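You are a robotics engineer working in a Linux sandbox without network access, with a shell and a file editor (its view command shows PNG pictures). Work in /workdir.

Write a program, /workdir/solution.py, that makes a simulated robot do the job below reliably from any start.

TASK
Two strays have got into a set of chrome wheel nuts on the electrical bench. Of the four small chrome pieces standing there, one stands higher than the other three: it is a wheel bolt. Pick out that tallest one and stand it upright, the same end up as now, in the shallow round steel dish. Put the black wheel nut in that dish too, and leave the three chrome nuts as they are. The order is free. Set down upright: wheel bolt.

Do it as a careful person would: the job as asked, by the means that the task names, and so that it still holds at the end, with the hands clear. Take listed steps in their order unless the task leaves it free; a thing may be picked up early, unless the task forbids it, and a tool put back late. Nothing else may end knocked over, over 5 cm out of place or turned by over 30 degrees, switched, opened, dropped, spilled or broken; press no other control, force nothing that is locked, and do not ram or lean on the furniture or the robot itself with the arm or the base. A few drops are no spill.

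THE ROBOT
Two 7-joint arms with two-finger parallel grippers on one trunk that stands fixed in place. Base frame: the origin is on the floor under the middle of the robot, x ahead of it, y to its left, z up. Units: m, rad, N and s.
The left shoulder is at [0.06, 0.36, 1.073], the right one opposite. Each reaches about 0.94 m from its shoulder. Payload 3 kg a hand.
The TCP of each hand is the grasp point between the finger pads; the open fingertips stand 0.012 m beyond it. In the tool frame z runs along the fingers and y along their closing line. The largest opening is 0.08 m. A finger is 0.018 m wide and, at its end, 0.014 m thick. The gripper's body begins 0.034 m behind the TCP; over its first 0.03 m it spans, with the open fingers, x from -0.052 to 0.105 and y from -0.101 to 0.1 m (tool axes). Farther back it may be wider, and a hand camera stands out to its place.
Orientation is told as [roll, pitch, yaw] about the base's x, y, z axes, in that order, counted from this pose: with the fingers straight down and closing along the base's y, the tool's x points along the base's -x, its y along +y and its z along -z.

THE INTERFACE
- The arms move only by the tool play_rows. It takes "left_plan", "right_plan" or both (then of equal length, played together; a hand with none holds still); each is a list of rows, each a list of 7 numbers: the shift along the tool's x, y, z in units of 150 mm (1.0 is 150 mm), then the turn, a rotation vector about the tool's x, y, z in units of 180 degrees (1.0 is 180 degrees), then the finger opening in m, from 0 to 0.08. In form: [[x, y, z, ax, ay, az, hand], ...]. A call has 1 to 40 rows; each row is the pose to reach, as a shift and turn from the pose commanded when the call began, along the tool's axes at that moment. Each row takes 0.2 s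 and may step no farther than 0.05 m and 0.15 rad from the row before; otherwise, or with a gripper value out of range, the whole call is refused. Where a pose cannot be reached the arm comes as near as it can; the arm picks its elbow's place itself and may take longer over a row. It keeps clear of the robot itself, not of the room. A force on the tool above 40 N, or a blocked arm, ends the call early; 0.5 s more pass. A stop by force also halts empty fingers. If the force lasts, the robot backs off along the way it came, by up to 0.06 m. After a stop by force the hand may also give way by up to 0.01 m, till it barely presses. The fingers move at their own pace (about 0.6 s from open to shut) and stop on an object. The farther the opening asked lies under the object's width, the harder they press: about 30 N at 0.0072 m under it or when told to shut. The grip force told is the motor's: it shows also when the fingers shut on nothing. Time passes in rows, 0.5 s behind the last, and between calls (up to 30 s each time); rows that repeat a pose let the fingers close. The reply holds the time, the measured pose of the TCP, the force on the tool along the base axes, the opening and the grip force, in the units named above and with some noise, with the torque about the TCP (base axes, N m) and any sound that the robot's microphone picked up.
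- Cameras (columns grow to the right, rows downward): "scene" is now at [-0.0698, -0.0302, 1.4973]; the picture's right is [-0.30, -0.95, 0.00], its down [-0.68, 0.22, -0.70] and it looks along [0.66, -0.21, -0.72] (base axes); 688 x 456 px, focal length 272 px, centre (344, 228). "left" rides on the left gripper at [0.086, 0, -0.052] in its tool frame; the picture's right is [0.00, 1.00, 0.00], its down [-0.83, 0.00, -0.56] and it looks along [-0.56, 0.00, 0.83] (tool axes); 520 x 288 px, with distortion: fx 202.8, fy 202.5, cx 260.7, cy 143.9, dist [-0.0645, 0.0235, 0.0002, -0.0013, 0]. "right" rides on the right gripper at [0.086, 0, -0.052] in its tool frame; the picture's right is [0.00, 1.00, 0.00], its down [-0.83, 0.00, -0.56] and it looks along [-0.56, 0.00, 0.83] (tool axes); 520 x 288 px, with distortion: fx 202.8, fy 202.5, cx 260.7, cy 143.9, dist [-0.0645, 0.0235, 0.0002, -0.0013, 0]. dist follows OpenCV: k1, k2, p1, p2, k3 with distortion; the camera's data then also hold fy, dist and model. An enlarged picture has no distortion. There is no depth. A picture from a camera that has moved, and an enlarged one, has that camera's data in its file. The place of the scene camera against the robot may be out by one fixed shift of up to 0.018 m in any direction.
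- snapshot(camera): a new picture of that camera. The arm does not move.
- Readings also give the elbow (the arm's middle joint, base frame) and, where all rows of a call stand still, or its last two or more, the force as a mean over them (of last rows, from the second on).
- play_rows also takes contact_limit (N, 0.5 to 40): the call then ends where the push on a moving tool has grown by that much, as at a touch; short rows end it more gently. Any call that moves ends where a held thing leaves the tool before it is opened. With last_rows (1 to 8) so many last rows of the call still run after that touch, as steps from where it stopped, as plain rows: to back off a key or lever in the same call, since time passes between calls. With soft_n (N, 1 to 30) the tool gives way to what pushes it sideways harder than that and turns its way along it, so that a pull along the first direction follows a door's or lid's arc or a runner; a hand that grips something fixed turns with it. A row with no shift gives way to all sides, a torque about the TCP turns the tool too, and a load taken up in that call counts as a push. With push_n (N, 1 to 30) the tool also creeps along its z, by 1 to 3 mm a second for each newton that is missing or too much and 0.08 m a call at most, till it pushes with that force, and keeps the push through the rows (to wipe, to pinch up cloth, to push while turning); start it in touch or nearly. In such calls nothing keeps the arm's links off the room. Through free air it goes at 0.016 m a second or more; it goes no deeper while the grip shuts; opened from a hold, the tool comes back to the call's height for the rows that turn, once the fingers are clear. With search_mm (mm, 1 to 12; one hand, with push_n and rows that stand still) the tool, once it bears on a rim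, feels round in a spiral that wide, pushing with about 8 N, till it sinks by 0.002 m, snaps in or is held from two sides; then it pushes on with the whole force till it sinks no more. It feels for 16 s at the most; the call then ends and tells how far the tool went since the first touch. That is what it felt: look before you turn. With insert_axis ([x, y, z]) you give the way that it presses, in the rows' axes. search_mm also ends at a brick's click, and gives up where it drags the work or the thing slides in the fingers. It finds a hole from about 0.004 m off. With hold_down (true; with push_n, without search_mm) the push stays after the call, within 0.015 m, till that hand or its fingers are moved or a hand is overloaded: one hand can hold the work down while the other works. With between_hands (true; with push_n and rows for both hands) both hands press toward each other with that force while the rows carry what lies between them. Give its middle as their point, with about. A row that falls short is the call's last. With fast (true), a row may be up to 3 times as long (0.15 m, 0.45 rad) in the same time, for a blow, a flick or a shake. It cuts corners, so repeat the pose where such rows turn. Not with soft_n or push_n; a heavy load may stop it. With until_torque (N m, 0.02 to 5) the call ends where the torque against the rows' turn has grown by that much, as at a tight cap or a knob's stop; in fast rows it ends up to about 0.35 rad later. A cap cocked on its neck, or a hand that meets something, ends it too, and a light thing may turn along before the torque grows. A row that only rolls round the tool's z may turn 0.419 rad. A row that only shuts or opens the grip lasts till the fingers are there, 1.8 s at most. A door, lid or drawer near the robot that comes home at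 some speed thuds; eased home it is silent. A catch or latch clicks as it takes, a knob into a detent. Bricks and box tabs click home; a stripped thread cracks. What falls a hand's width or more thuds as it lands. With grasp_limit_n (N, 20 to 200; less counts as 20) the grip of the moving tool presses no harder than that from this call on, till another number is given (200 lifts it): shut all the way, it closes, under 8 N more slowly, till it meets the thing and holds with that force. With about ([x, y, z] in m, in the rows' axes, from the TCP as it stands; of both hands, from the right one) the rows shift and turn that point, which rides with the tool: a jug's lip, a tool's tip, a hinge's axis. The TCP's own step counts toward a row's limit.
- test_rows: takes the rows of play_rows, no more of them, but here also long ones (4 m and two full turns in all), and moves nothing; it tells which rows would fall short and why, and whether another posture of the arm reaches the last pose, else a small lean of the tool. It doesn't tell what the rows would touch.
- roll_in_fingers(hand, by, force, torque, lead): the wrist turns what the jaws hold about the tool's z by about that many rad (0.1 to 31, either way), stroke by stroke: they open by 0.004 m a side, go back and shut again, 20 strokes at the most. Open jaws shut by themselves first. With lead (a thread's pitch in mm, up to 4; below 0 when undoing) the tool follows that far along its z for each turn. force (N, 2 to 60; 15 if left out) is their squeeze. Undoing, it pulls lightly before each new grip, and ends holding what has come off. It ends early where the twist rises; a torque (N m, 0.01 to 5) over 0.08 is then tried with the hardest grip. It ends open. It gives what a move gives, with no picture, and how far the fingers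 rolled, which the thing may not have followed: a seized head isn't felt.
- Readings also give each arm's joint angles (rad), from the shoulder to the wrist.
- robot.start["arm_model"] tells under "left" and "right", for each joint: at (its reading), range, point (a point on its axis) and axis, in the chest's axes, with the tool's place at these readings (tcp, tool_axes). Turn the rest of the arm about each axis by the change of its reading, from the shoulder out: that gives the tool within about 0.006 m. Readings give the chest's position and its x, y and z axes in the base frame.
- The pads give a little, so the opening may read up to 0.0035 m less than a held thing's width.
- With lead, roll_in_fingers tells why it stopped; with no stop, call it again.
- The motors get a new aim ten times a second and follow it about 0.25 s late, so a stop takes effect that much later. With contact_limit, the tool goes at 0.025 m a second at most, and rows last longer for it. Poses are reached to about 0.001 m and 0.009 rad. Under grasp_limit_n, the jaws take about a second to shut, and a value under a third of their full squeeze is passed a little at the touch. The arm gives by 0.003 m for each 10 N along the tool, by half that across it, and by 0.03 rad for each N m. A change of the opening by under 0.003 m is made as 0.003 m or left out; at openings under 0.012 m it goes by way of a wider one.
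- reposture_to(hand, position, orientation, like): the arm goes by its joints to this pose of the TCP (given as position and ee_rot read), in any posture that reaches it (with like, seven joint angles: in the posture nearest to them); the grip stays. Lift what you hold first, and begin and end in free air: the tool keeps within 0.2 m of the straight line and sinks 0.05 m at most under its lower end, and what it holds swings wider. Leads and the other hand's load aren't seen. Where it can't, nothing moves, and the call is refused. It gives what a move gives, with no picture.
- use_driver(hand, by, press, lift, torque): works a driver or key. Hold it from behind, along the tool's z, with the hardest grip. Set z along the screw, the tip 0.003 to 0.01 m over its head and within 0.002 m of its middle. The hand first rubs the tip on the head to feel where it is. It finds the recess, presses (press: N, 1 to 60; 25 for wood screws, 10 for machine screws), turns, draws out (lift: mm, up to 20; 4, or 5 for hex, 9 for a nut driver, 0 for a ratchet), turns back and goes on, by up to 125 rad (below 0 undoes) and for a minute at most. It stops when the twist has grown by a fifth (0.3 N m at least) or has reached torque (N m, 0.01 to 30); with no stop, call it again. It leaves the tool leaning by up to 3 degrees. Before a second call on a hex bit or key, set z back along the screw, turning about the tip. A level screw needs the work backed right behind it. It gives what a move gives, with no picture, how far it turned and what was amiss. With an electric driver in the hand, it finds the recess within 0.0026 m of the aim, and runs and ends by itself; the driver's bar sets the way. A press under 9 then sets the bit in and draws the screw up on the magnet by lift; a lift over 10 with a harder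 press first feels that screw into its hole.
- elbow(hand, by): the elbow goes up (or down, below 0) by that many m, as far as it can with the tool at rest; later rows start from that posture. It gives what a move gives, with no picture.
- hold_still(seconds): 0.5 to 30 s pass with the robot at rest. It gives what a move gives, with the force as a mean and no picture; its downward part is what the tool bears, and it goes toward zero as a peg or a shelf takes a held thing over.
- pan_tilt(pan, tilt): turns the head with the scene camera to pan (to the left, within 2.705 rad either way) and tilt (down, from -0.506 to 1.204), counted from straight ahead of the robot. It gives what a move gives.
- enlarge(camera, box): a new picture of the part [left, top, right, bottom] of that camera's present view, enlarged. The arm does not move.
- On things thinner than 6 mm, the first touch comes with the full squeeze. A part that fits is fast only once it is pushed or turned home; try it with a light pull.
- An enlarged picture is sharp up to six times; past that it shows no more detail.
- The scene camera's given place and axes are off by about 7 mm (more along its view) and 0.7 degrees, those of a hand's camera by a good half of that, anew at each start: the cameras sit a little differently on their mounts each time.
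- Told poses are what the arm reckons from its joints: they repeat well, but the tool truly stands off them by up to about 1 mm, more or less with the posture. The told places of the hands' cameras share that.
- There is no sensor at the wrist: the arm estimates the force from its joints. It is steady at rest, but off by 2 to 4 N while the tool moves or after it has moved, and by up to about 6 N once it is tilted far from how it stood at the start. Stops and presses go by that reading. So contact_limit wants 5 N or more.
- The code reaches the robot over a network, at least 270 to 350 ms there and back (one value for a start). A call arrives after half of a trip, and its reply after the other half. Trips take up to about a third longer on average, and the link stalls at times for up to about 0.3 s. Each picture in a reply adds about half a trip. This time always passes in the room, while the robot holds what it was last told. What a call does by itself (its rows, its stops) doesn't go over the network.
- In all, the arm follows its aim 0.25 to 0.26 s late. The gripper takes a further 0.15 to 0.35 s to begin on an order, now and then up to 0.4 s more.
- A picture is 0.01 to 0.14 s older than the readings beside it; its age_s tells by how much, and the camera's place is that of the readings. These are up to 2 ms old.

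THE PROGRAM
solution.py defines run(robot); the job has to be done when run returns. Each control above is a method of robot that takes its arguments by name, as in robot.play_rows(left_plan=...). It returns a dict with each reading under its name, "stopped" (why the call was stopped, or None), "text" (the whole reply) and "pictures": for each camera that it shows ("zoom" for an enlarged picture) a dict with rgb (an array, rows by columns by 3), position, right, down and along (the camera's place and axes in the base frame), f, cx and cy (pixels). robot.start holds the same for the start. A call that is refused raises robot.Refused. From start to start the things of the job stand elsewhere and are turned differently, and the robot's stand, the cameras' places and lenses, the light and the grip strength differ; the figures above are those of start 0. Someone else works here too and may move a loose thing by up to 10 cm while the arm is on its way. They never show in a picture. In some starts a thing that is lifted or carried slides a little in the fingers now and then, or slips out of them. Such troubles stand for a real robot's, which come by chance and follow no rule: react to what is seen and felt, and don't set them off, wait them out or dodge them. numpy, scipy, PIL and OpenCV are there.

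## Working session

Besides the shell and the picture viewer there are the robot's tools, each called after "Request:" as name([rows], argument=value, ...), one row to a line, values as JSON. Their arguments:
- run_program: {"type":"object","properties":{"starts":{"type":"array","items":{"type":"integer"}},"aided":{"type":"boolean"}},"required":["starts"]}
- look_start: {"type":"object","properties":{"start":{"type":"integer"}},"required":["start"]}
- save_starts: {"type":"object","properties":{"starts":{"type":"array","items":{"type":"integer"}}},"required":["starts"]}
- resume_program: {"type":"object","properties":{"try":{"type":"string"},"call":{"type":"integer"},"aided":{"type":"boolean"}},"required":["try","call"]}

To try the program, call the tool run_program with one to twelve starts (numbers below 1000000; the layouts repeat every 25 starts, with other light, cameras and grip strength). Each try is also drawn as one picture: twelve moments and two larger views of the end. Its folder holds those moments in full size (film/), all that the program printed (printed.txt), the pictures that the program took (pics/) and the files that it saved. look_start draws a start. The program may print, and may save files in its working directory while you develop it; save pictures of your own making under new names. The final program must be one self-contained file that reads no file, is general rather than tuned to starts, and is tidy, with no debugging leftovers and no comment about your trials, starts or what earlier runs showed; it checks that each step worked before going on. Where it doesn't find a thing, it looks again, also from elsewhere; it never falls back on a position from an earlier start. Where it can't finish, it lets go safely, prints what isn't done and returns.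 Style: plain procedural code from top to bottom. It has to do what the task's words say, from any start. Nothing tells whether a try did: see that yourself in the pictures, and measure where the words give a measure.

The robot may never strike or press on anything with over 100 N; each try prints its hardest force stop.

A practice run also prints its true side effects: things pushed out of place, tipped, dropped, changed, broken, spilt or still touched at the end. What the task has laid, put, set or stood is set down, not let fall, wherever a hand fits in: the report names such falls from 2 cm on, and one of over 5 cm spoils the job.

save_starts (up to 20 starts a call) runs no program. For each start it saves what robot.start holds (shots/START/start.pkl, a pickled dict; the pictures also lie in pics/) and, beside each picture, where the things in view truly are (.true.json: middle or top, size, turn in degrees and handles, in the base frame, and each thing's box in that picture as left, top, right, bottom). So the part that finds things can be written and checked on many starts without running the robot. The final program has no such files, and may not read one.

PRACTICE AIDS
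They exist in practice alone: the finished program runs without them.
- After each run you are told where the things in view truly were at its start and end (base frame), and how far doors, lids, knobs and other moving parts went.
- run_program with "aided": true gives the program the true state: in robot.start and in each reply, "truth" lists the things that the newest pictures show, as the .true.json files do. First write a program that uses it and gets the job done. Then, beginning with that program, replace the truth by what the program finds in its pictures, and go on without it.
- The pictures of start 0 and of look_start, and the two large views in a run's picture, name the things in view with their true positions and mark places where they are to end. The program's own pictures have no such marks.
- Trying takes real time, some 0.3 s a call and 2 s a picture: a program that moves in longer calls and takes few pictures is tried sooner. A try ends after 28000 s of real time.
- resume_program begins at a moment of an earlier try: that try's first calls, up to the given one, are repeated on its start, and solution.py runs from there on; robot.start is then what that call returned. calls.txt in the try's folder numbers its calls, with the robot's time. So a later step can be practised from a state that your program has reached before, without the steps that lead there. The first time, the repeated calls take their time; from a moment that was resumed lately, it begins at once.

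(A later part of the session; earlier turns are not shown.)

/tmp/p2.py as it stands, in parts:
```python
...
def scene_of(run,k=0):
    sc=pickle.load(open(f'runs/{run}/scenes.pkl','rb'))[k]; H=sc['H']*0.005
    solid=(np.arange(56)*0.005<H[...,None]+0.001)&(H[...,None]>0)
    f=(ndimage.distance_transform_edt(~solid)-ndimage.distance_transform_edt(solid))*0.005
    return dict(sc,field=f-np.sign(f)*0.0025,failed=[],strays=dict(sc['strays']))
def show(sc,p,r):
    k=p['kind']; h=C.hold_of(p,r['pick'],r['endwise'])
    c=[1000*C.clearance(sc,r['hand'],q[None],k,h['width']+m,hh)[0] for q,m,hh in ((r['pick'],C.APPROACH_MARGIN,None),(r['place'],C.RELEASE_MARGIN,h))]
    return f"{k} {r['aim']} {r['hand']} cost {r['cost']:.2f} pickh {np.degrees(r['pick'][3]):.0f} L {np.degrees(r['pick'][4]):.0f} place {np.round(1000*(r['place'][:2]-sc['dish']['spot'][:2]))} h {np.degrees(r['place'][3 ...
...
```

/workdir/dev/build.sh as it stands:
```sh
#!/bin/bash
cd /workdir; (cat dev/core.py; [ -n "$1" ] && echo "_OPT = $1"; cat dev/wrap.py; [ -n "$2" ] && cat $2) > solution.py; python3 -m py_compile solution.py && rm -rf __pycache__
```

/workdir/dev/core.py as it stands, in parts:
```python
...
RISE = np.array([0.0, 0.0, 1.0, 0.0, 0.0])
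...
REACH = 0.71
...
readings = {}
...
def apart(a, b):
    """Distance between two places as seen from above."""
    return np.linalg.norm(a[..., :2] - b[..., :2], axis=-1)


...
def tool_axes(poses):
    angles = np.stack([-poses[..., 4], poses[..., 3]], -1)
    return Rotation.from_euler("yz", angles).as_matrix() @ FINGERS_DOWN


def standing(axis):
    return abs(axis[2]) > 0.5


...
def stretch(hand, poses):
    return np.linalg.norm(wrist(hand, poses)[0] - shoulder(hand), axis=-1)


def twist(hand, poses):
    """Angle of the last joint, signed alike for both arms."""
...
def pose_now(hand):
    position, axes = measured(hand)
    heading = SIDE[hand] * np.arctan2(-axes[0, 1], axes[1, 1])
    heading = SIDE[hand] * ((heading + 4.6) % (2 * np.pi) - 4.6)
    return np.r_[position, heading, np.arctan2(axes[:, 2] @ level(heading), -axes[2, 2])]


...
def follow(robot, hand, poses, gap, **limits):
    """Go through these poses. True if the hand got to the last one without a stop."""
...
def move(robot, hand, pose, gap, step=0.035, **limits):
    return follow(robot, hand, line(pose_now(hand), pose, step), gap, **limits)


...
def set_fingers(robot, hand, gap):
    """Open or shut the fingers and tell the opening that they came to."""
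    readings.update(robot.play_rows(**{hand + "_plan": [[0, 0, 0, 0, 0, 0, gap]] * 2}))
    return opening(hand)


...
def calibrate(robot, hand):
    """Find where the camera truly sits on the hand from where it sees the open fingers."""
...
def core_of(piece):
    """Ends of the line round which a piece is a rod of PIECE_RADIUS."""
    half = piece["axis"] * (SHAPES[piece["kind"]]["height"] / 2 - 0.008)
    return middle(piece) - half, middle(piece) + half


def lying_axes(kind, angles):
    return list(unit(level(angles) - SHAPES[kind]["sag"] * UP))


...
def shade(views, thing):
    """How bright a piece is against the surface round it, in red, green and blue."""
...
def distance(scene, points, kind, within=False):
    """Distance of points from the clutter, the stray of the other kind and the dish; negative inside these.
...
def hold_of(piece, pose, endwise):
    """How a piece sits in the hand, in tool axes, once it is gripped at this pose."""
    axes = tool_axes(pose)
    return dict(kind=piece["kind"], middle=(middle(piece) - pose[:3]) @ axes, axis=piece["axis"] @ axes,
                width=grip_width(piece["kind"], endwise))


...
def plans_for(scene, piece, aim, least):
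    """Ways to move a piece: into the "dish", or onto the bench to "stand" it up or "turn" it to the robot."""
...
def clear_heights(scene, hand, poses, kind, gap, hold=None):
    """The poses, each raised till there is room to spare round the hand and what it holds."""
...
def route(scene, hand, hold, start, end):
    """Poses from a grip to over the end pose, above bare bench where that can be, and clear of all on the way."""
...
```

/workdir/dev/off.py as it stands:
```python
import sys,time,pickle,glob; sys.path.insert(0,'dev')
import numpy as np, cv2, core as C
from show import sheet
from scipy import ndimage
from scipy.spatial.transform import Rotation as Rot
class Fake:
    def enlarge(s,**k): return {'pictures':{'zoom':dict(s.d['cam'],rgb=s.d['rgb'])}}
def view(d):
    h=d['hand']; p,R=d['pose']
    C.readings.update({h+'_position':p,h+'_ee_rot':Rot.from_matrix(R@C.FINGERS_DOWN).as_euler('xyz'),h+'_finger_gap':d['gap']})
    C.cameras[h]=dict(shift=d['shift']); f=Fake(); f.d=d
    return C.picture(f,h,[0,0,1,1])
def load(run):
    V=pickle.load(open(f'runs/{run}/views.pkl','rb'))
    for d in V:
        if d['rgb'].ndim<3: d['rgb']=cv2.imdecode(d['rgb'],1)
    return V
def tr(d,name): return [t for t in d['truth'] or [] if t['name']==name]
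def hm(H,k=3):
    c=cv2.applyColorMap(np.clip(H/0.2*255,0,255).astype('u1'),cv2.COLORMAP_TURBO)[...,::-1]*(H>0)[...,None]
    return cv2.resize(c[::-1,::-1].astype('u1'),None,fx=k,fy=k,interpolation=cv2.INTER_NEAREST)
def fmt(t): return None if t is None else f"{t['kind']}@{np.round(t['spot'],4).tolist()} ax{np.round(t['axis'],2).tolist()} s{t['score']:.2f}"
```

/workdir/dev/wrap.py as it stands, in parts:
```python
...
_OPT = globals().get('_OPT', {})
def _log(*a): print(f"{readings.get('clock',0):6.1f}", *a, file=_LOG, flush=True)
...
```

```bash
cd /workdir; cat > /tmp/p3.py <<'EOF'
import sys; sys.path.insert(0,'/tmp')
from p2 import *
import collections
rng=np.random.default_rng(int(sys.argv[3]) if len(sys.argv)>3 else 0); kind=sys.argv[1]; where=sys.argv[2]
runs=['010_start0']+[f'011_start{k}' for k in (26,2,3,4,5,6)]+[f'013_start{k}' for k in range(7,15)]
def first(sc,p):
    direct="stand" if p["kind"]=="bolt" and not C.standing(p["axis"]) else "dish"
    for least in (0.001,-0.004):
        for aim in [direct] if sc['turned']==p['kind'] else [direct,'turn']:
            P=C.plans_for(sc,p,aim,least)
            if P: return P[0]
tally=collections.Counter()
for run in runs:
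    base=scene_of(run)
    for rep in range(3):
        sc=dict(base,strays=dict(base['strays']),turned=None); D=sc['dish']['spot']; p0=sc['strays'][kind]
        if kind=='bolt': sc['strays']['nut']=dict(sc['strays']['nut'],spot=np.r_[C.plans_for(sc,sc['strays']['nut'],'dish',0.001)[0]['place'][:2],0.874])
        while True:
            ax=C.lying_axes(kind,rng.uniform(0,6.28,1))[0]
            if where=='bench': sp=p0['spot']+(D-p0['spot'])*rng.uniform(0,0.9)+np.r_[rng.normal(0,0.035,2),0]
            else: sp=D+np.r_[rng.uniform(-0.04,0.04,2),0.014]
            p=dict(kind=kind,spot=sp,axis=ax,score=1); core=np.linspace(*C.core_of(p),5)
            if C.distance(sc,core,kind,where!='bench').min()>0.008 and sp[0]>sc['front']+0.01 and (where=='bench')==(C.apart(sp,D)>0.05): break
        seq=[]; d0=f"{run[4:]} D{np.round(D[:2],2)} {np.round(sp[:2]-(D[:2] if where!='bench' else 0),3)} ax{np.round(ax[:2],1)}"
        for step in range(4):
            sc['strays'][kind]=p; r=first(sc,p)
            if r is None: seq.append('NONE'); break
            h=C.hold_of(p,r['pick'],r['endwise']); A=C.tool_axes(r['place']); mid=r['place'][:3]+A@h['middle']; ax=A@h['axis']
            t=show(sc,p,r).split('room')[1].split('str')[0]
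            seq.append(f"{r['aim']}{'E' if r['endwise'] else ''}{'S' if r['short'] else ''}({np.degrees(r['pick'][4]):.0f};{t.strip()})"); sc['turned']=kind if r['aim']=='turn' else None
            if r['aim']=='dish': break
            p=dict(p,spot=np.r_[mid[:2],0.86],axis=C.UP if C.standing(ax) else ax)
        tally[' '.join(s.split('(')[0] for s in seq)]+=1
        if 'NONE' in seq or len(sys.argv)>4: print(d0,seq)
print(tally)
EOF
(python3 /tmp/p3.py bolt bench 0 v > /tmp/o1 2>&1 &  python3 /tmp/p3.py bolt dish > /tmp/o2 2>&1; wait); cat /tmp/o1 /tmp/o2
```

```text
start0 D[0.89 0.03] [ 0.737 -0.044] ax[ 0.6 -0.8] ['turn(-15;6.2 37.9)', 'stand(-50;3.3 1.8)', 'dish(-40;37.6 5.0)']
start0 D[0.89 0.03] [ 0.767 -0.002] ax[1.  0.2] ['turn(10;20.6 27.1)', 'stand(-55;-2.9 12.1)', 'dish(-40;37.6 5.0)']
start0 D[0.89 0.03] [ 0.791 -0.036] ax[-0.7 -0.7] ['turn(-5;9.7 31.1)', 'stand(-50;3.3 1.8)', 'dish(-40;37.6 5.0)']
start26 D[ 0.75 -0.17] [0.71  0.013] ax[-0.4 -0.9] ['turn(-5;18.8 31.3)', 'stand(-50;3.3 1.8)', 'dish(-15;39.7 14.3)']
start26 D[ 0.75 -0.17] [0.754 0.003] ax[0.7 0.7] ['turn(5;28.7 29.9)', 'stand(-50;3.3 1.8)', 'dish(-15;39.7 14.3)']
start26 D[ 0.75 -0.17] [ 0.777 -0.027] ax[-1.   0.1] ['turnE(-25;7.7 26.5)', 'NONE']
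start2 D[0.77 0.01] [0.726 0.201] ax[ 0.7 -0.7] ['turn(10;13.1 19.2)', 'NONE']
start2 D[0.77 0.01] [0.773 0.203] ax[-0.7  0.7] ['turn(20;3.1 28.7)', 'stand(-50;3.3 1.8)', 'dish(-15;43.7 13.0)']
start2 D[0.77 0.01] [0.751 0.196] ax[-0.8 -0.7] ['turn(-10;11.7 16.1)', 'stand(-55;-2.9 12.1)', 'dish(-15;34.7 13.0)']
start3 D[ 0.92 -0.03] [0.804 0.098] ax[ 0.5 -0.8] ['turn(5;-2.1 24.1)', 'stand(-50;3.3 1.8)', 'dish(-45;31.6 2.2)']
start3 D[ 0.92 -0.03] [0.746 0.053] ax[ 0.8 -0.6] ['turn(-5;6.9 30.7)', 'stand(-50;3.3 1.8)', 'dish(-45;31.6 2.2)']
start3 D[ 0.92 -0.03] [0.838 0.004] ax[-0.9 -0.3] ['turn(-20;7.2 38.6)', 'stand(-50;3.3 1.8)', 'dish(-45;31.6 2.2)']
start4 D[ 0.82 -0.03] [0.804 0.089] ax[-0.8  0.5] ['turn(-15;18.2 28.4)', 'stand(-50;3.3 1.8)', 'dish(-30;35.3 12.8)']
start4 D[ 0.82 -0.03] [0.795 0.177] ax[0.6 0.8] ['turnE(10;11.1 23.4)', 'stand(-50;3.0 1.8)', 'dish(-30;35.3 12.8)']
start4 D[ 0.82 -0.03] [0.716 0.157] ax[ 0.4 -0.9] ['turn(-15;28.6 28.4)', 'stand(-50;3.3 1.8)', 'dish(-30;35.3 12.8)']
start5 D[ 0.76 -0.04] [ 0.644 -0.066] ax[-0.7  0.7] ['turnE(-15;23.3 28.9)', 'stand(-50;3.3 1.8)', 'dish(-10;38.1 12.9)']
start5 D[ 0.76 -0.04] [ 0.645 -0.143] ax[0.9 0.4] ['turn(-10;19.6 27.3)', 'stand(-50;3.3 1.8)', 'dish(-15;41.2 12.7)']
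start5 D[ 0.76 -0.04] [ 0.633 -0.1  ] ax[-1.  -0.2] ['stand(-50;3.3 1.8)', 'dish(-15;38.6 12.7)']
start6 D[0.91 0.07] [0.8   0.283] ax[-0.9 -0.4] ['turnE(10;-3.3 14.8)', 'stand(-50;3.3 1.8)', 'dish(-40;35.9 6.2)']
start6 D[0.91 0.07] [0.823 0.203] ax[-0.8 -0.5] ['stand(-50;3.3 1.8)', 'dish(-40;33.4 6.2)']
start6 D[0.91 0.07] [0.808 0.172] ax[0.3 0.9] ['turnE(-5;9.6 22.0)', 'stand(-50;3.3 1.8)', 'dish(-40;35.9 6.2)']
start7 D[ 0.79 -0.02] [0.64  0.157] ax[-0.8  0.6] ['stand(-50;3.3 1.8)', 'dish(-15;37.4 12.7)']
start7 D[ 0.79 -0.02] [0.715 0.083] ax[0.5 0.9] ['turn(5;0.2 30.8)', 'stand(-50;3.3 1.8)', 'dish(-15;58.9 12.7)']
start7 D[ 0.79 -0.02] [0.695 0.02 ] ax[-1.   0.2] ['stand(-55;-3.5 12.1)', 'dish(-15;43.3 12.7)']
start8 D[ 0.85 -0.02] [0.766 0.088] ax[-0.9 -0.5] ['turn(-20;4.4 20.5)', 'stand(-50;3.3 1.8)', 'dish(-20;39.3 13.5)']
start8 D[ 0.85 -0.02] [ 0.66  -0.001] ax[ 1.  -0.1] ['turnE(-15;26.1 19.7)', 'stand(-50;3.3 1.8)', 'dish(-20;34.4 13.5)']
start8 D[ 0.85 -0.02] [0.768 0.046] ax[ 0.9 -0.5] ['turn(5;5.5 16.8)', 'stand(-50;3.3 1.8)', 'dish(-20;39.3 13.5)']
start9 D[ 0.82 -0.02] [0.759 0.051] ax[ 0.2 -1. ] ['turn(0;-2.0 21.4)', 'stand(-50;3.0 1.8)', 'dish(-15;37.2 12.7)']
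start9 D[ 0.82 -0.02] [0.701 0.119] ax[0.2 1. ] ['stand(-50;3.3 1.8)', 'dish(-20;38.9 12.4)']
start9 D[ 0.82 -0.02] [0.731 0.152] ax[0.8 0.6] ['turn(-20;12.2 29.8)', 'stand(-50;3.2 1.8)', 'dish(-15;37.2 12.7)']
start10 D[ 0.8  -0.06] [0.622 0.059] ax[ 0.6 -0.8] ['turn(-10;21.5 17.8)', 'stand(-50;3.3 1.8)', 'dish(-10;32.4 12.0)']
start10 D[ 0.8  -0.06] [0.72  0.007] ax[ 1.  -0.2] ['turn(-15;8.2 24.3)', 'stand(-50;3.3 1.8)', 'dish(-15;47.3 12.0)']
start10 D[ 0.8  -0.06] [0.625 0.026] ax[ 0.1 -1. ] ['turn(-5;19.0 16.4)', 'stand(-50;3.3 1.8)', 'dish(-10;32.4 12.0)']
start11 D[0.87 0.02] [0.729 0.247] ax[-0.9 -0.5] ['stand(-50;3.3 1.8)', 'dish(-30;31.1 9.0)']
start11 D[0.87 0.02] [0.821 0.153] ax[-0.2 -1. ] ['turnE(5;1.0 42.3)', 'stand(-50;3.3 1.8)', 'dish(-30;31.1 9.0)']
start11 D[0.87 0.02] [0.777 0.06 ] ax[ 0.4 -0.9] ['turn(15;0.7 23.2)', 'stand(-55;-3.7 12.1)', 'dish(-30;43.6 9.0)']
start12 D[0.83 0.04] [0.751 0.128] ax[-0.8  0.6] ['turn(0;2.2 23.3)', 'stand(-55;-2.9 12.1)', 'dish(-15;40.7 11.3)']
start12 D[0.83 0.04] [0.741 0.142] ax[0.7 0.7] ['turn(20;2.2 27.7)', 'stand(-50;3.2 1.8)', 'dish(-15;40.7 11.3)']
start12 D[0.83 0.04] [0.712 0.191] ax[0.9 0.5] ['turn(-20;4.3 37.3)', 'stand(-55;-2.9 12.1)', 'dish(-15;40.7 11.3)']
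start13 D[ 0.83 -0.07] [ 0.648 -0.095] ax[-0.5 -0.9] ['stand(-50;3.3 1.8)', 'dish(-15;44.6 13.0)']
start13 D[ 0.83 -0.07] [ 0.729 -0.111] ax[0.3 0.9] ['turnE(-15;11.8 24.9)', 'stand(-50;3.2 1.8)', 'dish(-15;41.0 13.0)']
start13 D[ 0.83 -0.07] [ 0.777 -0.137] ax[ 0.7 -0.7] ['NONE']
start14 D[ 0.84 -0.03] [0.76  0.018] ax[-0.9 -0.4] ['stand(-50;3.3 1.8)', 'dish(-30;43.3 12.0)']
start14 D[ 0.84 -0.03] [0.77  0.051] ax[-0.2 -1. ] ['turn(-25;2.5 18.1)', 'stand(-50;3.3 1.8)', 'dish(-30;35.5 12.0)']
start14 D[ 0.84 -0.03] [0.778 0.064] ax[0.9 0.4] ['turnE(15;9.5 14.2)', 'stand(-50;3.3 1.8)', 'dish(-30;43.3 12.0)']
Counter({'turn stand dish': 26, 'turnE stand dish': 8, 'stand dish': 8, 'turnE NONE': 1, 'turn NONE': 1, 'NONE': 1})
start0 D[0.89 0.03] [0.018 0.003] ax[-0.8 -0.6] ['NONE']
start0 D[0.89 0.03] [0.029 0.003] ax[0.4 0.9] ['NONE']
start0 D[0.89 0.03] [0.014 0.012] ax[0.7 0.7] ['NONE']
start26 D[ 0.75 -0.17] [0.015 0.012] ax[ 1.  -0.1] ['NONE']
start26 D[ 0.75 -0.17] [-0.022  0.01 ] ax[ 0.8 -0.6] ['turn(0;7.3 48.0)', 'NONE']
start26 D[ 0.75 -0.17] [-0.028 -0.004] ax[-0.5  0.9] ['NONE']
start2 D[0.77 0.01] [-0.016  0.014] ax[-0.9 -0.5] ['NONE']
start2 D[0.77 0.01] [ 0.035 -0.011] ax[0.3 0.9] ['NONE']
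start2 D[0.77 0.01] [0.002 0.023] ax[-1.  0.] ['NONE']
start3 D[ 0.92 -0.03] [0.019 0.017] ax[-0.9  0.5] ['NONE']
start3 D[ 0.92 -0.03] [-0.005  0.034] ax[-1.  -0.2] ['NONE']
start3 D[ 0.92 -0.03] [0.019 0.009] ax[1.  0.3] ['NONE']
start4 D[ 0.82 -0.03] [-0.022 -0.03 ] ax[ 0.8 -0.6] ['NONE']
start5 D[ 0.76 -0.04] [-0.018  0.016] ax[-0.6 -0.8] ['NONE']
start5 D[ 0.76 -0.04] [-0.015 -0.025] ax[ 1. -0.] ['NONE']
start5 D[ 0.76 -0.04] [0.025 0.013] ax[ 0.7 -0.7] ['NONE']
start6 D[0.91 0.07] [ 0.017 -0.027] ax[-0.5 -0.9] ['NONE']
start6 D[0.91 0.07] [ 0.007 -0.014] ax[ 1.  -0.1] ['NONE']
start6 D[0.91 0.07] [ 0.014 -0.024] ax[0.4 0.9] ['NONE']
start7 D[ 0.79 -0.02] [-0.    -0.027] ax[-0.7 -0.7] ['NONE']
start7 D[ 0.79 -0.02] [-0.015  0.017] ax[-0.5 -0.9] ['NONE']
start7 D[ 0.79 -0.02] [ 0.006 -0.024] ax[0.8 0.5] ['NONE']
start8 D[ 0.85 -0.02] [-0.009 -0.014] ax[ 0.5 -0.9] ['NONE']
start8 D[ 0.85 -0.02] [-0.007  0.003] ax[-0.6  0.8] ['NONE']
start8 D[ 0.85 -0.02] [-0.016  0.021] ax[-0.3 -0.9] ['NONE']
start9 D[ 0.82 -0.02] [-0.026 -0.009] ax[-0.6  0.8] ['NONE']
start9 D[ 0.82 -0.02] [ 0.018 -0.018] ax[0.7 0.7] ['NONE']
start10 D[ 0.8  -0.06] [-0.015  0.017] ax[0.7 0.8] ['NONE']
start10 D[ 0.8  -0.06] [-0.013 -0.021] ax[ 0.8 -0.6] ['NONE']
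start10 D[ 0.8  -0.06] [-0.033 -0.006] ax[-0. -1.] ['NONE']
start11 D[0.87 0.02] [0.006 0.003] ax[0.5 0.9] ['NONE']
start11 D[0.87 0.02] [-0.003 -0.017] ax[-1.  -0.1] ['NONE']
start11 D[0.87 0.02] [0.016 0.016] ax[0.1 1. ] ['NONE']
start12 D[0.83 0.04] [-0.009 -0.027] ax[ 0.9 -0.4] ['NONE']
start12 D[0.83 0.04] [-0.016 -0.018] ax[-0.8  0.6] ['NONE']
start12 D[0.83 0.04] [-0.001 -0.025] ax[1.  0.1] ['NONE']
start13 D[ 0.83 -0.07] [0.001 0.027] ax[-0.8 -0.6] ['NONE']
start13 D[ 0.83 -0.07] [-0.016  0.006] ax[0.4 0.9] ['NONE']
start13 D[ 0.83 -0.07] [-0.024 -0.005] ax[0.6 0.8] ['NONE']
start14 D[ 0.84 -0.03] [ 0.018 -0.028] ax[-0.8 -0.6] ['NONE']
start14 D[ 0.84 -0.03] [0.018 0.005] ax[-0.2  1. ] ['NONE']
Counter({'NONE': 40, 'turn stand dish': 3, 'turn NONE': 1, 'turnE stand dish': 1})
```

```bash
cd /workdir; cat > dev/x_drop.py <<'EOF'

_carry = carry
_dropped = set()
def carry(robot, scene, hand, hold, end):
    kind = hold['kind']
    if kind in _dropped or kind not in _OPT['drop']:
        return _carry(robot, scene, hand, hold, end)
    rng = np.random.default_rng(int(readings['clock'] * 100))
    poses = route(scene, hand, hold, pose_now(hand), end)
    where = _OPT['drop'][kind]
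    if where == 'bench':
        ok = np.flatnonzero(apart(poses, scene['dish']['spot']) > 0.095)
        poses = poses[:max(3, int(rng.uniform(0.3, 1) * ok.max()))]
    if not follow(robot, hand, poses, 0.0): return False
    _dropped.add(kind)
    for _ in range(200):
        p = poses[-1].copy(); p[3] += rng.uniform(-1.4, 1.4); p[4] += rng.choice([-1, 1]) * 0.7
        if where == 'dish': p[:2] = scene['dish']['spot'][:2] + rng.normal(0, 0.012, 2)
        p = clear_heights(scene, hand, p[None], kind, 0.04, hold)[0]
        if abs(p[4]) < 1.1 and stretch(hand, p) < REACH and -3.5 < twist(hand, p) < 1.9: break
    move(robot, hand, np.r_[poses[-1][:2], max(p[2], poses[-1][2]) + 0.03, poses[-1][3:]], 0.0)
    move(robot, hand, p + 0.03 * RISE, 0.0); move(robot, hand, p, 0.0)
    set_fingers(robot, hand, 0.04); _log('FORCED DROP', kind, np.round(p, 3).tolist())
    return False
EOF
cat > dev/brief.sh <<'EOF'
#!/bin/bash
for d in "$@"; do echo "== $d"; grep -E "choose_plan|left the tool|lower|pick_up NONE|look_again False|REFUSED|TEST|Error|FORCED|drag|search_near None|calibrate.*False|identify (nut|bolt).*ax\[[^]]*, -|truth [0-9]{2,}.*, ([0-9]{2,})\)|above|block|survey NONE" $d/log.txt | sed -E 's/ ax\[0.0, 0.0, 1.0\]//g; s/ \[[0-9.]+s v([0-9]+)\]/ v\1/; s/STOP stopped in //; s/; the commanded.*//; s/ short 0.0//; s/ end 0.0//; s/pick \[.*, (.*)\] place \[.*, (.*)\] room/L \1 \2 room/;  s/ shade.*//; s/ F \[.*//; s/^ *[0-9.]+ +//; s/choose_plan //; s/identify /id /; s/: the held thing left the tool/ SLIP/; s/FORCED DROP (\w+).*/DROP \1/; s/, 0.86\]/]/; s/ cost [0-9.]+//' | tr '\n' '|' | cut -c1-${W:-1500}; echo; done
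EOF
dev/build.sh "{'set':{'MAX_STEPS':10,'MAX_SURVEYS':2},'drop':{'bolt':'bench','nut':'bench'}}" dev/x_drop.py
```

```text
(no output)
```

Request:
run_program(starts=[29,30,32,33,25], aided=true)

```text
start 29: the program ran to its end; ended at 610 s after 307 calls; force stops 0; side effects: none; picture: runs/014_start29/film.png
truly, at the start (base frame, m): wheel bolt middle [0.76, 0.273, 0.884], turned -48.0 degrees; top dish top [0.821, -0.027, 0.874], turned 17.0 degrees; black wheel nut middle [0.763, 0.122, 0.875], turned -175.0 degrees; chrome wheel nut middle [0.7, 0.0, 0.875], turned 0.0 degrees; steel parts dish middle [0.821, -0.027, 0.885], turned 17.0 degrees; chrome wheel nut middle [0.7, 0.3, 0.875], turned 0.0 degrees; chrome wheel nut middle [0.7, 0.2, 0.875], turned 0.0 degrees; sample cup middle [0.89, -0.15, 0.89], turned 0.0 degrees
truly, at the end (base frame, m): wheel bolt middle [0.838, -0.036, 0.898], turned 22.0 degrees; top dish top [0.82, -0.029, 0.874], turned 15.0 degrees; black wheel nut middle [0.804, -0.023, 0.884], turned -32.0 degrees; rusty long bolt middle [0.79, 0.635, 0.87], turned -90.0 degrees; chrome wheel nut middle [0.7, 0.3, 0.875], turned 0.0 degrees; rusty long bolt middle [0.847, 0.635, 0.87], turned -84.0 degrees; red charger clip middle [0.885, -0.57, 0.871], turned -90.0 degrees; motorcycle battery middle [0.89, -0.7, 0.919], turned -90.0 degrees
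truly, parts that move: blast guard turns from 0 (shut) to 100 (open) degrees: -0 at the start, -0 to -0 on the way, -0 at the end; grinder stop key slides from 0 (shut) to 4 (open) mm: -0 at the start, -0 to -0 on the way, -0 at the end; plug blast key slides from 0 (shut) to 4 (open) mm: -0 at the start, -0 to -0 on the way, -0 at the end; grinder wheels turns from 0 (shut) to 360 (open) degrees: 0 at the start, 0 to 0 on the way, 0 at the end; plug spark key slides from 0 (shut) to 4 (open) mm: -0 at the start, -0 to -0 on the way, -0 at the end; fluid tester probe slides from 0 (shut) to 70 (open) mm: 0 at the start, 0 to 0 on the way, 0 at the end; bulbs drawer slides from 0 (shut) to 374 (open) mm: 0 at the start, 0 to 0 on the way, 0 at the end; spark plugs drawer slides from 0 (shut) to 374 (open) mm: 0 at the start, 0 to 0 on the way, 0 at the end

start 30: the program ran to its end; ended at 509 s after 261 calls; force stops 0; side effects: none; picture: runs/014_start30/film.png
truly, at the start (base frame, m): wheel bolt middle [0.644, -0.071, 0.884], turned 150.0 degrees; top dish top [0.763, -0.037, 0.874], turned -4.0 degrees; black wheel nut middle [0.612, -0.297, 0.875], turned 144.0 degrees; chrome wheel nut middle [0.67, 0.17, 0.875], turned 0.0 degrees; chrome wheel nut middle [0.67, 0.27, 0.875], turned 0.0 degrees; new spark plug middle [0.79, 0.145, 0.907], turned 0.0 degrees; sooty spark plug middle [0.79, 0.2, 0.907], turned 0.0 degrees; sooty spark plug middle [0.79, 0.255, 0.907], turned 0.0 degrees; spark plug stand middle [0.79, 0.2, 0.871], turned -90.0 degrees; chrome wheel nut middle [0.67, -0.03, 0.875], turned 0.0 degrees; steel parts dish middle [0.763, -0.037, 0.885], turned -4.0 degrees; blast guard middle [0.959, 0.28, 0.997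], turned to -0.0 degrees (shut 0.0, open 100.0); brake fluid sample jar middle [0.81, -0.27, 0.915], turned -90.0 degrees; sample cup middle [0.79, -0.15, 0.89], turned 0.0 degrees; degreaser dab can middle [0.84, 0.41, 0.897], turned -90.0 degrees
truly, at the end (base frame, m): wheel bolt middle [0.745, -0.049, 0.898], turned 122.0 degrees; top dish top [0.763, -0.037, 0.874], turned -4.0 degrees; black wheel nut middle [0.777, -0.024, 0.884], turned 140.0 degrees; rusty long bolt middle [0.69, 0.635, 0.87], turned -90.0 degrees; red charger clip middle [0.785, -0.57, 0.871], turned -90.0 degrees; rusty long bolt middle [0.747, 0.635, 0.87], turned -84.0 degrees; motorcycle battery middle [0.79, -0.7, 0.919], turned -90.0 degrees; degreaser dab can middle [0.84, 0.41, 0.897], turned -90.0 degrees; chrome wheel nut middle [0.67, 0.27, 0.875], turned 0.0 degrees; grinder stop key middle [0.883, 0.605, 0.905], slid to -0.0 (shut 0.0, open 0.004); grinder start key middle [0.883, 0.655, 0.905], slid to -0.0 (shut 0.0, open 0.004); grinder wheels middle [0.97, 0.63, 1.01], turned to 0.0 degrees (shut 0.0, open 360.0); brake fluid sample jar middle [0.81, -0.27, 0.915], turned -90.0 degrees; sooty spark plug middle [0.79, 0.255, 0.907], turned 0.0 degrees
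truly, parts that move: blast guard turns from 0 (shut) to 100 (open) degrees: -0 at the start, -0 to -0 on the way, -0 at the end; grinder wheels turns from 0 (shut) to 360 (open) degrees: 0 at the start, 0 to 0 on the way, 0 at the end; grinder stop key slides from 0 (shut) to 4 (open) mm: -0 at the start, -0 to -0 on the way, -0 at the end; grinder start key slides from 0 (shut) to 4 (open) mm: -0 at the start, -0 to -0 on the way, -0 at the end; plug spark key slides from 0 (shut) to 4 (open) mm: -0 at the start, -0 to -0 on the way, -0 at the end; fluid tester probe slides from 0 (shut) to 70 (open) mm: 0 at the start, 0 to 0 on the way, 0 at the end; fluid test key slides from 0 (shut) to 4 (open) mm: -0 at the start, -0 to -0 on the way, -0 at the end; bulbs drawer slides from 0 (shut) to 374 (open) mm: 0 at the start, 0 to 0 on the way, 0 at the end

start 32: the program ran to its end; ended at 837 s after 413 calls; force stops 0; side effects: none; picture: runs/014_start32/film.png
truly, at the start (base frame, m): wheel bolt middle [0.647, 0.118, 0.884], turned -166.0 degrees; top dish top [0.788, -0.016, 0.874], turned -39.0 degrees; black wheel nut middle [0.672, -0.115, 0.875], turned 164.0 degrees; chrome wheel nut middle [0.67, 0.247, 0.875], turned 0.0 degrees; chrome wheel nut middle [0.67, 0.347, 0.875], turned 0.0 degrees; brake fluid sample jar middle [0.81, -0.27, 0.915], turned -90.0 degrees; sooty spark plug middle [0.79, 0.255, 0.907], turned 0.0 degrees; sooty spark plug middle [0.79, 0.2, 0.907], turned 0.0 degrees; sample cup middle [0.79, -0.15, 0.89], turned 0.0 degrees; chrome wheel nut middle [0.67, 0.047, 0.875], turned 0.0 degrees; new spark plug middle [0.79, 0.145, 0.907], turned 0.0 degrees; spark plug stand middle [0.79, 0.2,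 0.871], turned -90.0 degrees; degreaser dab can middle [0.84, 0.41, 0.897], turned -90.0 degrees
truly, at the end (base frame, m): wheel bolt middle [0.68, -0.12, 0.884], turned 80.0 degrees; top dish top [0.788, -0.016, 0.874], turned -39.0 degrees; black wheel nut middle [0.797, -0.007, 0.884], turned 64.0 degrees; rusty long bolt middle [0.69, 0.635, 0.87], turned -90.0 degrees; chrome wheel nut middle [0.67, 0.347, 0.875], turned 0.0 degrees; red charger clip middle [0.785, -0.57, 0.871], turned -90.0 degrees; rusty long bolt middle [0.747, 0.635, 0.87], turned -84.0 degrees; motorcycle battery middle [0.79, -0.7, 0.919], turned -90.0 degrees; degreaser dab can middle [0.84, 0.41, 0.897], turned -90.0 degrees; grinder stop key middle [0.883, 0.605, 0.905], slid to -0.0 (shut 0.0, open 0.004); chrome wheel nut middle [0.67, 0.247, 0.875], turned 0.0 degrees; grinder start key middle [0.883, 0.655, 0.905], slid to -0.0 (shut 0.0, open 0.004); grinder wheels middle [0.97, 0.63, 1.01], turned to 0.0 degrees (shut 0.0, open 360.0); brake fluid sample jar middle [0.81, -0.27, 0.915], turned -90.0 degrees; sooty spark plug middle [0.79, 0.255, 0.907], turned 0.0 degrees
truly, parts that move: blast guard turns from 0 (shut) to 100 (open) degrees: -0 at the start, -0 to -0 on the way, -0 at the end; plug blast key slides from 0 (shut) to 4 (open) mm: -0 at the start, -0 to -0 on the way, -0 at the end; grinder wheels turns from 0 (shut) to 360 (open) degrees: 0 at the start, 0 to 0 on the way, 0 at the end; grinder stop key slides from 0 (shut) to 4 (open) mm: -0 at the start, -0 to -0 on the way, -0 at the end; plug spark key slides from 0 (shut) to 4 (open) mm: -0 at the start, -0 to -0 on the way, -0 at the end; fluid tester probe slides from 0 (shut) to 70 (open) mm: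 0 at the start, 0 to 0 on the way, 0 at the end; grinder start key slides from 0 (shut) to 4 (open) mm: -0 at the start, -0 to -0 on the way, -0 at the end; fluid test key slides from 0 (shut) to 4 (open) mm: -0 at the start, -0 to -0 on the way, -0 at the end
Not done: the wheel bolt was not seen set down in the dish as asked.

start 33: the program ran to its end; ended at 539 s after 264 calls; force stops 0; side effects: none; picture: runs/014_start33/film.png
truly, at the start (base frame, m): wheel bolt middle [0.697, 0.042, 0.884], turned 25.0 degrees; top dish top [0.847, -0.021, 0.874], turned 12.0 degrees; black wheel nut middle [0.693, -0.171, 0.875], turned -177.0 degrees; chrome wheel nut middle [0.67, 0.248, 0.875], turned 0.0 degrees; chrome wheel nut middle [0.67, 0.148, 0.875], turned 0.0 degrees; sooty spark plug middle [0.79, 0.255, 0.907], turned 0.0 degrees; sooty spark plug middle [0.79, 0.2, 0.907], turned 0.0 degrees; new spark plug middle [0.79, 0.145, 0.907], turned 0.0 degrees; spark plug stand middle [0.79, 0.2, 0.871], turned -90.0 degrees; chrome wheel nut middle [0.67, -0.052, 0.875], turned 0.0 degrees; blast guard middle [0.959, 0.28, 0.997], turned to -0.0 degrees (shut 0.0, open 100.0); degreaser dab can middle [0.84, 0.41, 0.897], turned -90.0 degrees; brake fluid sample jar middle [0.81, -0.27, 0.915], turned -90.0 degrees; sample cup middle [0.79, -0.15, 0.89], turned 0.0 degrees
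truly, at the end (base frame, m): wheel bolt middle [0.828, -0.039, 0.898], turned 145.0 degrees; top dish top [0.847, -0.021, 0.874], turned 12.0 degrees; black wheel nut middle [0.854, -0.017, 0.884], turned -70.0 degrees; rusty long bolt middle [0.69, 0.635, 0.87], turned -90.0 degrees; red charger clip middle [0.785, -0.57, 0.871], turned -90.0 degrees; rusty long bolt middle [0.747, 0.635, 0.87], turned -84.0 degrees; motorcycle battery middle [0.79, -0.7, 0.919], turned -90.0 degrees; degreaser dab can middle [0.84, 0.41, 0.897], turned -90.0 degrees; grinder stop key middle [0.883, 0.605, 0.905], slid to -0.0 (shut 0.0, open 0.004); chrome wheel nut middle [0.67, 0.248, 0.875], turned 0.0 degrees; grinder start key middle [0.883, 0.655, 0.905], slid to -0.0 (shut 0.0, open 0.004); grinder wheels middle [0.97, 0.63, 1.01], turned to 0.0 degrees (shut 0.0, open 360.0); brake fluid sample jar middle [0.81, -0.27, 0.915], turned -90.0 degrees; sooty spark plug middle [0.79, 0.255, 0.907], turned 0.0 degrees
truly, parts that move: blast guard turns from 0 (shut) to 100 (open) degrees: -0 at the start, -0 to -0 on the way, -0 at the end; grinder wheels turns from 0 (shut) to 360 (open) degrees: 0 at the start, 0 to 0 on the way, 0 at the end; grinder stop key slides from 0 (shut) to 4 (open) mm: -0 at the start, -0 to -0 on the way, -0 at the end; grinder start key slides from 0 (shut) to 4 (open) mm: -0 at the start, -0 to -0 on the way, -0 at the end; plug spark key slides from 0 (shut) to 4 (open) mm: -0 at the start, -0 to -0 on the way, -0 at the end; fluid tester probe slides from 0 (shut) to 70 (open) mm: 0 at the start, 0 to 0 on the way, 0 at the end; fluid test key slides from 0 (shut) to 4 (open) mm: -0 at the start, -0 to -0 on the way, -0 at the end; bulbs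 drawer slides from 0 (shut) to 374 (open) mm: 0 at the start, 0 to 0 on the way, 0 at the end

start 25: the program ran to its end; ended at 571 s after 297 calls; force stops 0; side effects: none; picture: runs/014_start25/film.png
truly, at the start (base frame, m): wheel bolt middle [0.778, -0.02, 0.884], turned 172.0 degrees; top dish top [0.892, 0.025, 0.874], turned -1.0 degrees; black wheel nut middle [0.759, -0.252, 0.875], turned 100.0 degrees; chrome wheel nut middle [0.711, 0.2, 0.875], turned 0.0 degrees; chrome wheel nut middle [0.711, 0.3, 0.875], turned 0.0 degrees; chrome wheel nut middle [0.711, 0.0, 0.875], turned 0.0 degrees
truly, at the end (base frame, m): wheel bolt middle [0.891, 0.048, 0.898], turned 20.0 degrees; top dish top [0.892, 0.025, 0.874], turned -1.0 degrees; black wheel nut middle [0.872, 0.023, 0.884], turned 90.0 degrees; rusty long bolt middle [0.79, 0.635, 0.87], turned -90.0 degrees; chrome wheel nut middle [0.711, 0.3, 0.875], turned 0.0 degrees; rusty long bolt middle [0.847, 0.635, 0.87], turned -84.0 degrees; red charger clip middle [0.885, -0.57, 0.871], turned -90.0 degrees; motorcycle battery middle [0.89, -0.7, 0.919], turned -90.0 degrees
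truly, parts that move: blast guard turns from 0 (shut) to 100 (open) degrees: -0 at the start, -0 to -0 on the way, -0 at the end; grinder stop key slides from 0 (shut) to 4 (open) mm: -0 at the start, -0 to -0 on the way, -0 at the end; grinder wheels turns from 0 (shut) to 360 (open) degrees: 0 at the start, 0 to 0 on the way, 0 at the end; grinder start key slides from 0 (shut) to 4 (open) mm: -0 at the start, -0 to -0 on the way, -0 at the end; fluid tester probe slides from 0 (shut) to 70 (open) mm: 0 at the start, 0 to 0 on the way, 0 at the end; bulbs drawer slides from 0 (shut) to 374 (open) mm: 0 at the start, 0 to 0 on the way, 0 at the end; hand tools drawer slides from 0 (shut) to 374 (open) mm: 0 at the start, 0 to 0 on the way, 0 at the end
```

```bash
cd /workdir && ls && wc -l dev/core.py && dev/brief.sh runs/014_start32 runs/014_start29 2>&1 | head -120
```

```text
dev
pics
runs
shots
solution.py
start0
view
972 dev/core.py
== runs/014_start32
nut dish left L -0.349 -0.349 room 35.6 10.9 v34|pick_up NONE v35|nut dish right L -0.349 -0.349 room 4.4 10.9 v41|row 11 (right hand) SLIP|nut dish right L -0.349 -0.349 room 18.1 10.9 v52|DROP nut|truth 55 black wheel nut ([0.705, -0.12, 0.87], 90)|nut dish right end 1.0 L 0.611 0.611 room 2.4 8.0 v63|row 4 (right hand) SLIP|truth 66 black wheel nut ([0.706, -0.119, 0.87], 90)|nut dish right end 1.0 L 0.611 0.611 room 1.4 8.0 v74|truth 77 black wheel nut ([0.794, -0.004, 0.924], 90)|lower True dz -0.9|truth 78 black wheel nut ([0.797, -0.007, 0.884], 90)|id nut@[0.7972, -0.0085, 0.874] ax[0.96, -0.29, 0.0] s0.64|bolt dish right L -0.175 -0.175 room 32.2 10.4 v80|row 5 (right hand) SLIP|bolt dish right L -0.175 -0.175 room 31.3 10.4 v88|row 5 (right hand) SLIP|bolt dish right L -0.175 -0.175 room 31.8 10.4 v96|row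 7 (right hand) SLIP|DROP bolt|truth 99 wheel bolt ([0.721, 0.118, 0.868], 96)|id bolt@[0.7221, 0.1191] ax[1.0, 0.0, -0.1] s0.64|bolt turn right L -0.611 -0.611 room 7.9 21.6 v104|lower True dz 2.0|truth 107 wheel bolt ([0.662, -0.121, 0.868], 96)|id bolt@[0.6605, -0.1221] ax[-0.94, -0.32, -0.1] s0.68|bolt stand left L -0.873 0.798 room 3.3 1.8 v112|lower True dz 9.6|

== runs/014_start29
nut dish left L -0.262 -0.262 room 29.2 7.5 v34|pick_up NONE v36|nut dish right L -0.349 -0.349 room 15.7 12.2 v42|DROP nut|truth 45 black wheel nut ([0.749, 0.065, 0.87], 90)|id nut@[0.7508, 0.0643] ax[-0.9, -0.44, 0.0] s0.91|nut dish left end 1.0 L 0.262 0.262 room 15.2 2.2 v53|truth 56 black wheel nut ([0.811, -0.021, 0.926], 90)|lower True dz 0.1|truth 57 black wheel nut ([0.804, -0.023, 0.884], 90)|id nut@[0.8054, -0.0232, 0.874] ax[-0.56, -0.83, 0.0] s0.80|bolt dish left L -0.524 -0.524 room 23.4 11.4 v59|DROP bolt|truth 62 wheel bolt ([0.757, 0.182, 0.868], 96)|id bolt@[0.759, 0.1819] ax[0.6, 0.79, -0.1] s0.59|bolt turn left L 0.087 0.087 room 15.3 33.2 v70|lower True dz -0.3|truth 73 wheel bolt ([0.766, 0.139, 0.868], 96)|id bolt@[0.767, 0.1397] ax[-0.94, 0.32, -0.1] s0.71|bolt stand left L -0.873 0.798 room 3.1 1.8 v78|lower True dz -0.5|bolt dish left L -0.524 -0.524 room 30.2 11.4 v86|lower True dz 0.4|id nut@[0.8055, -0.0232, 0.874] ax[-0.53, -0.85, 0.0] s0.83|
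```

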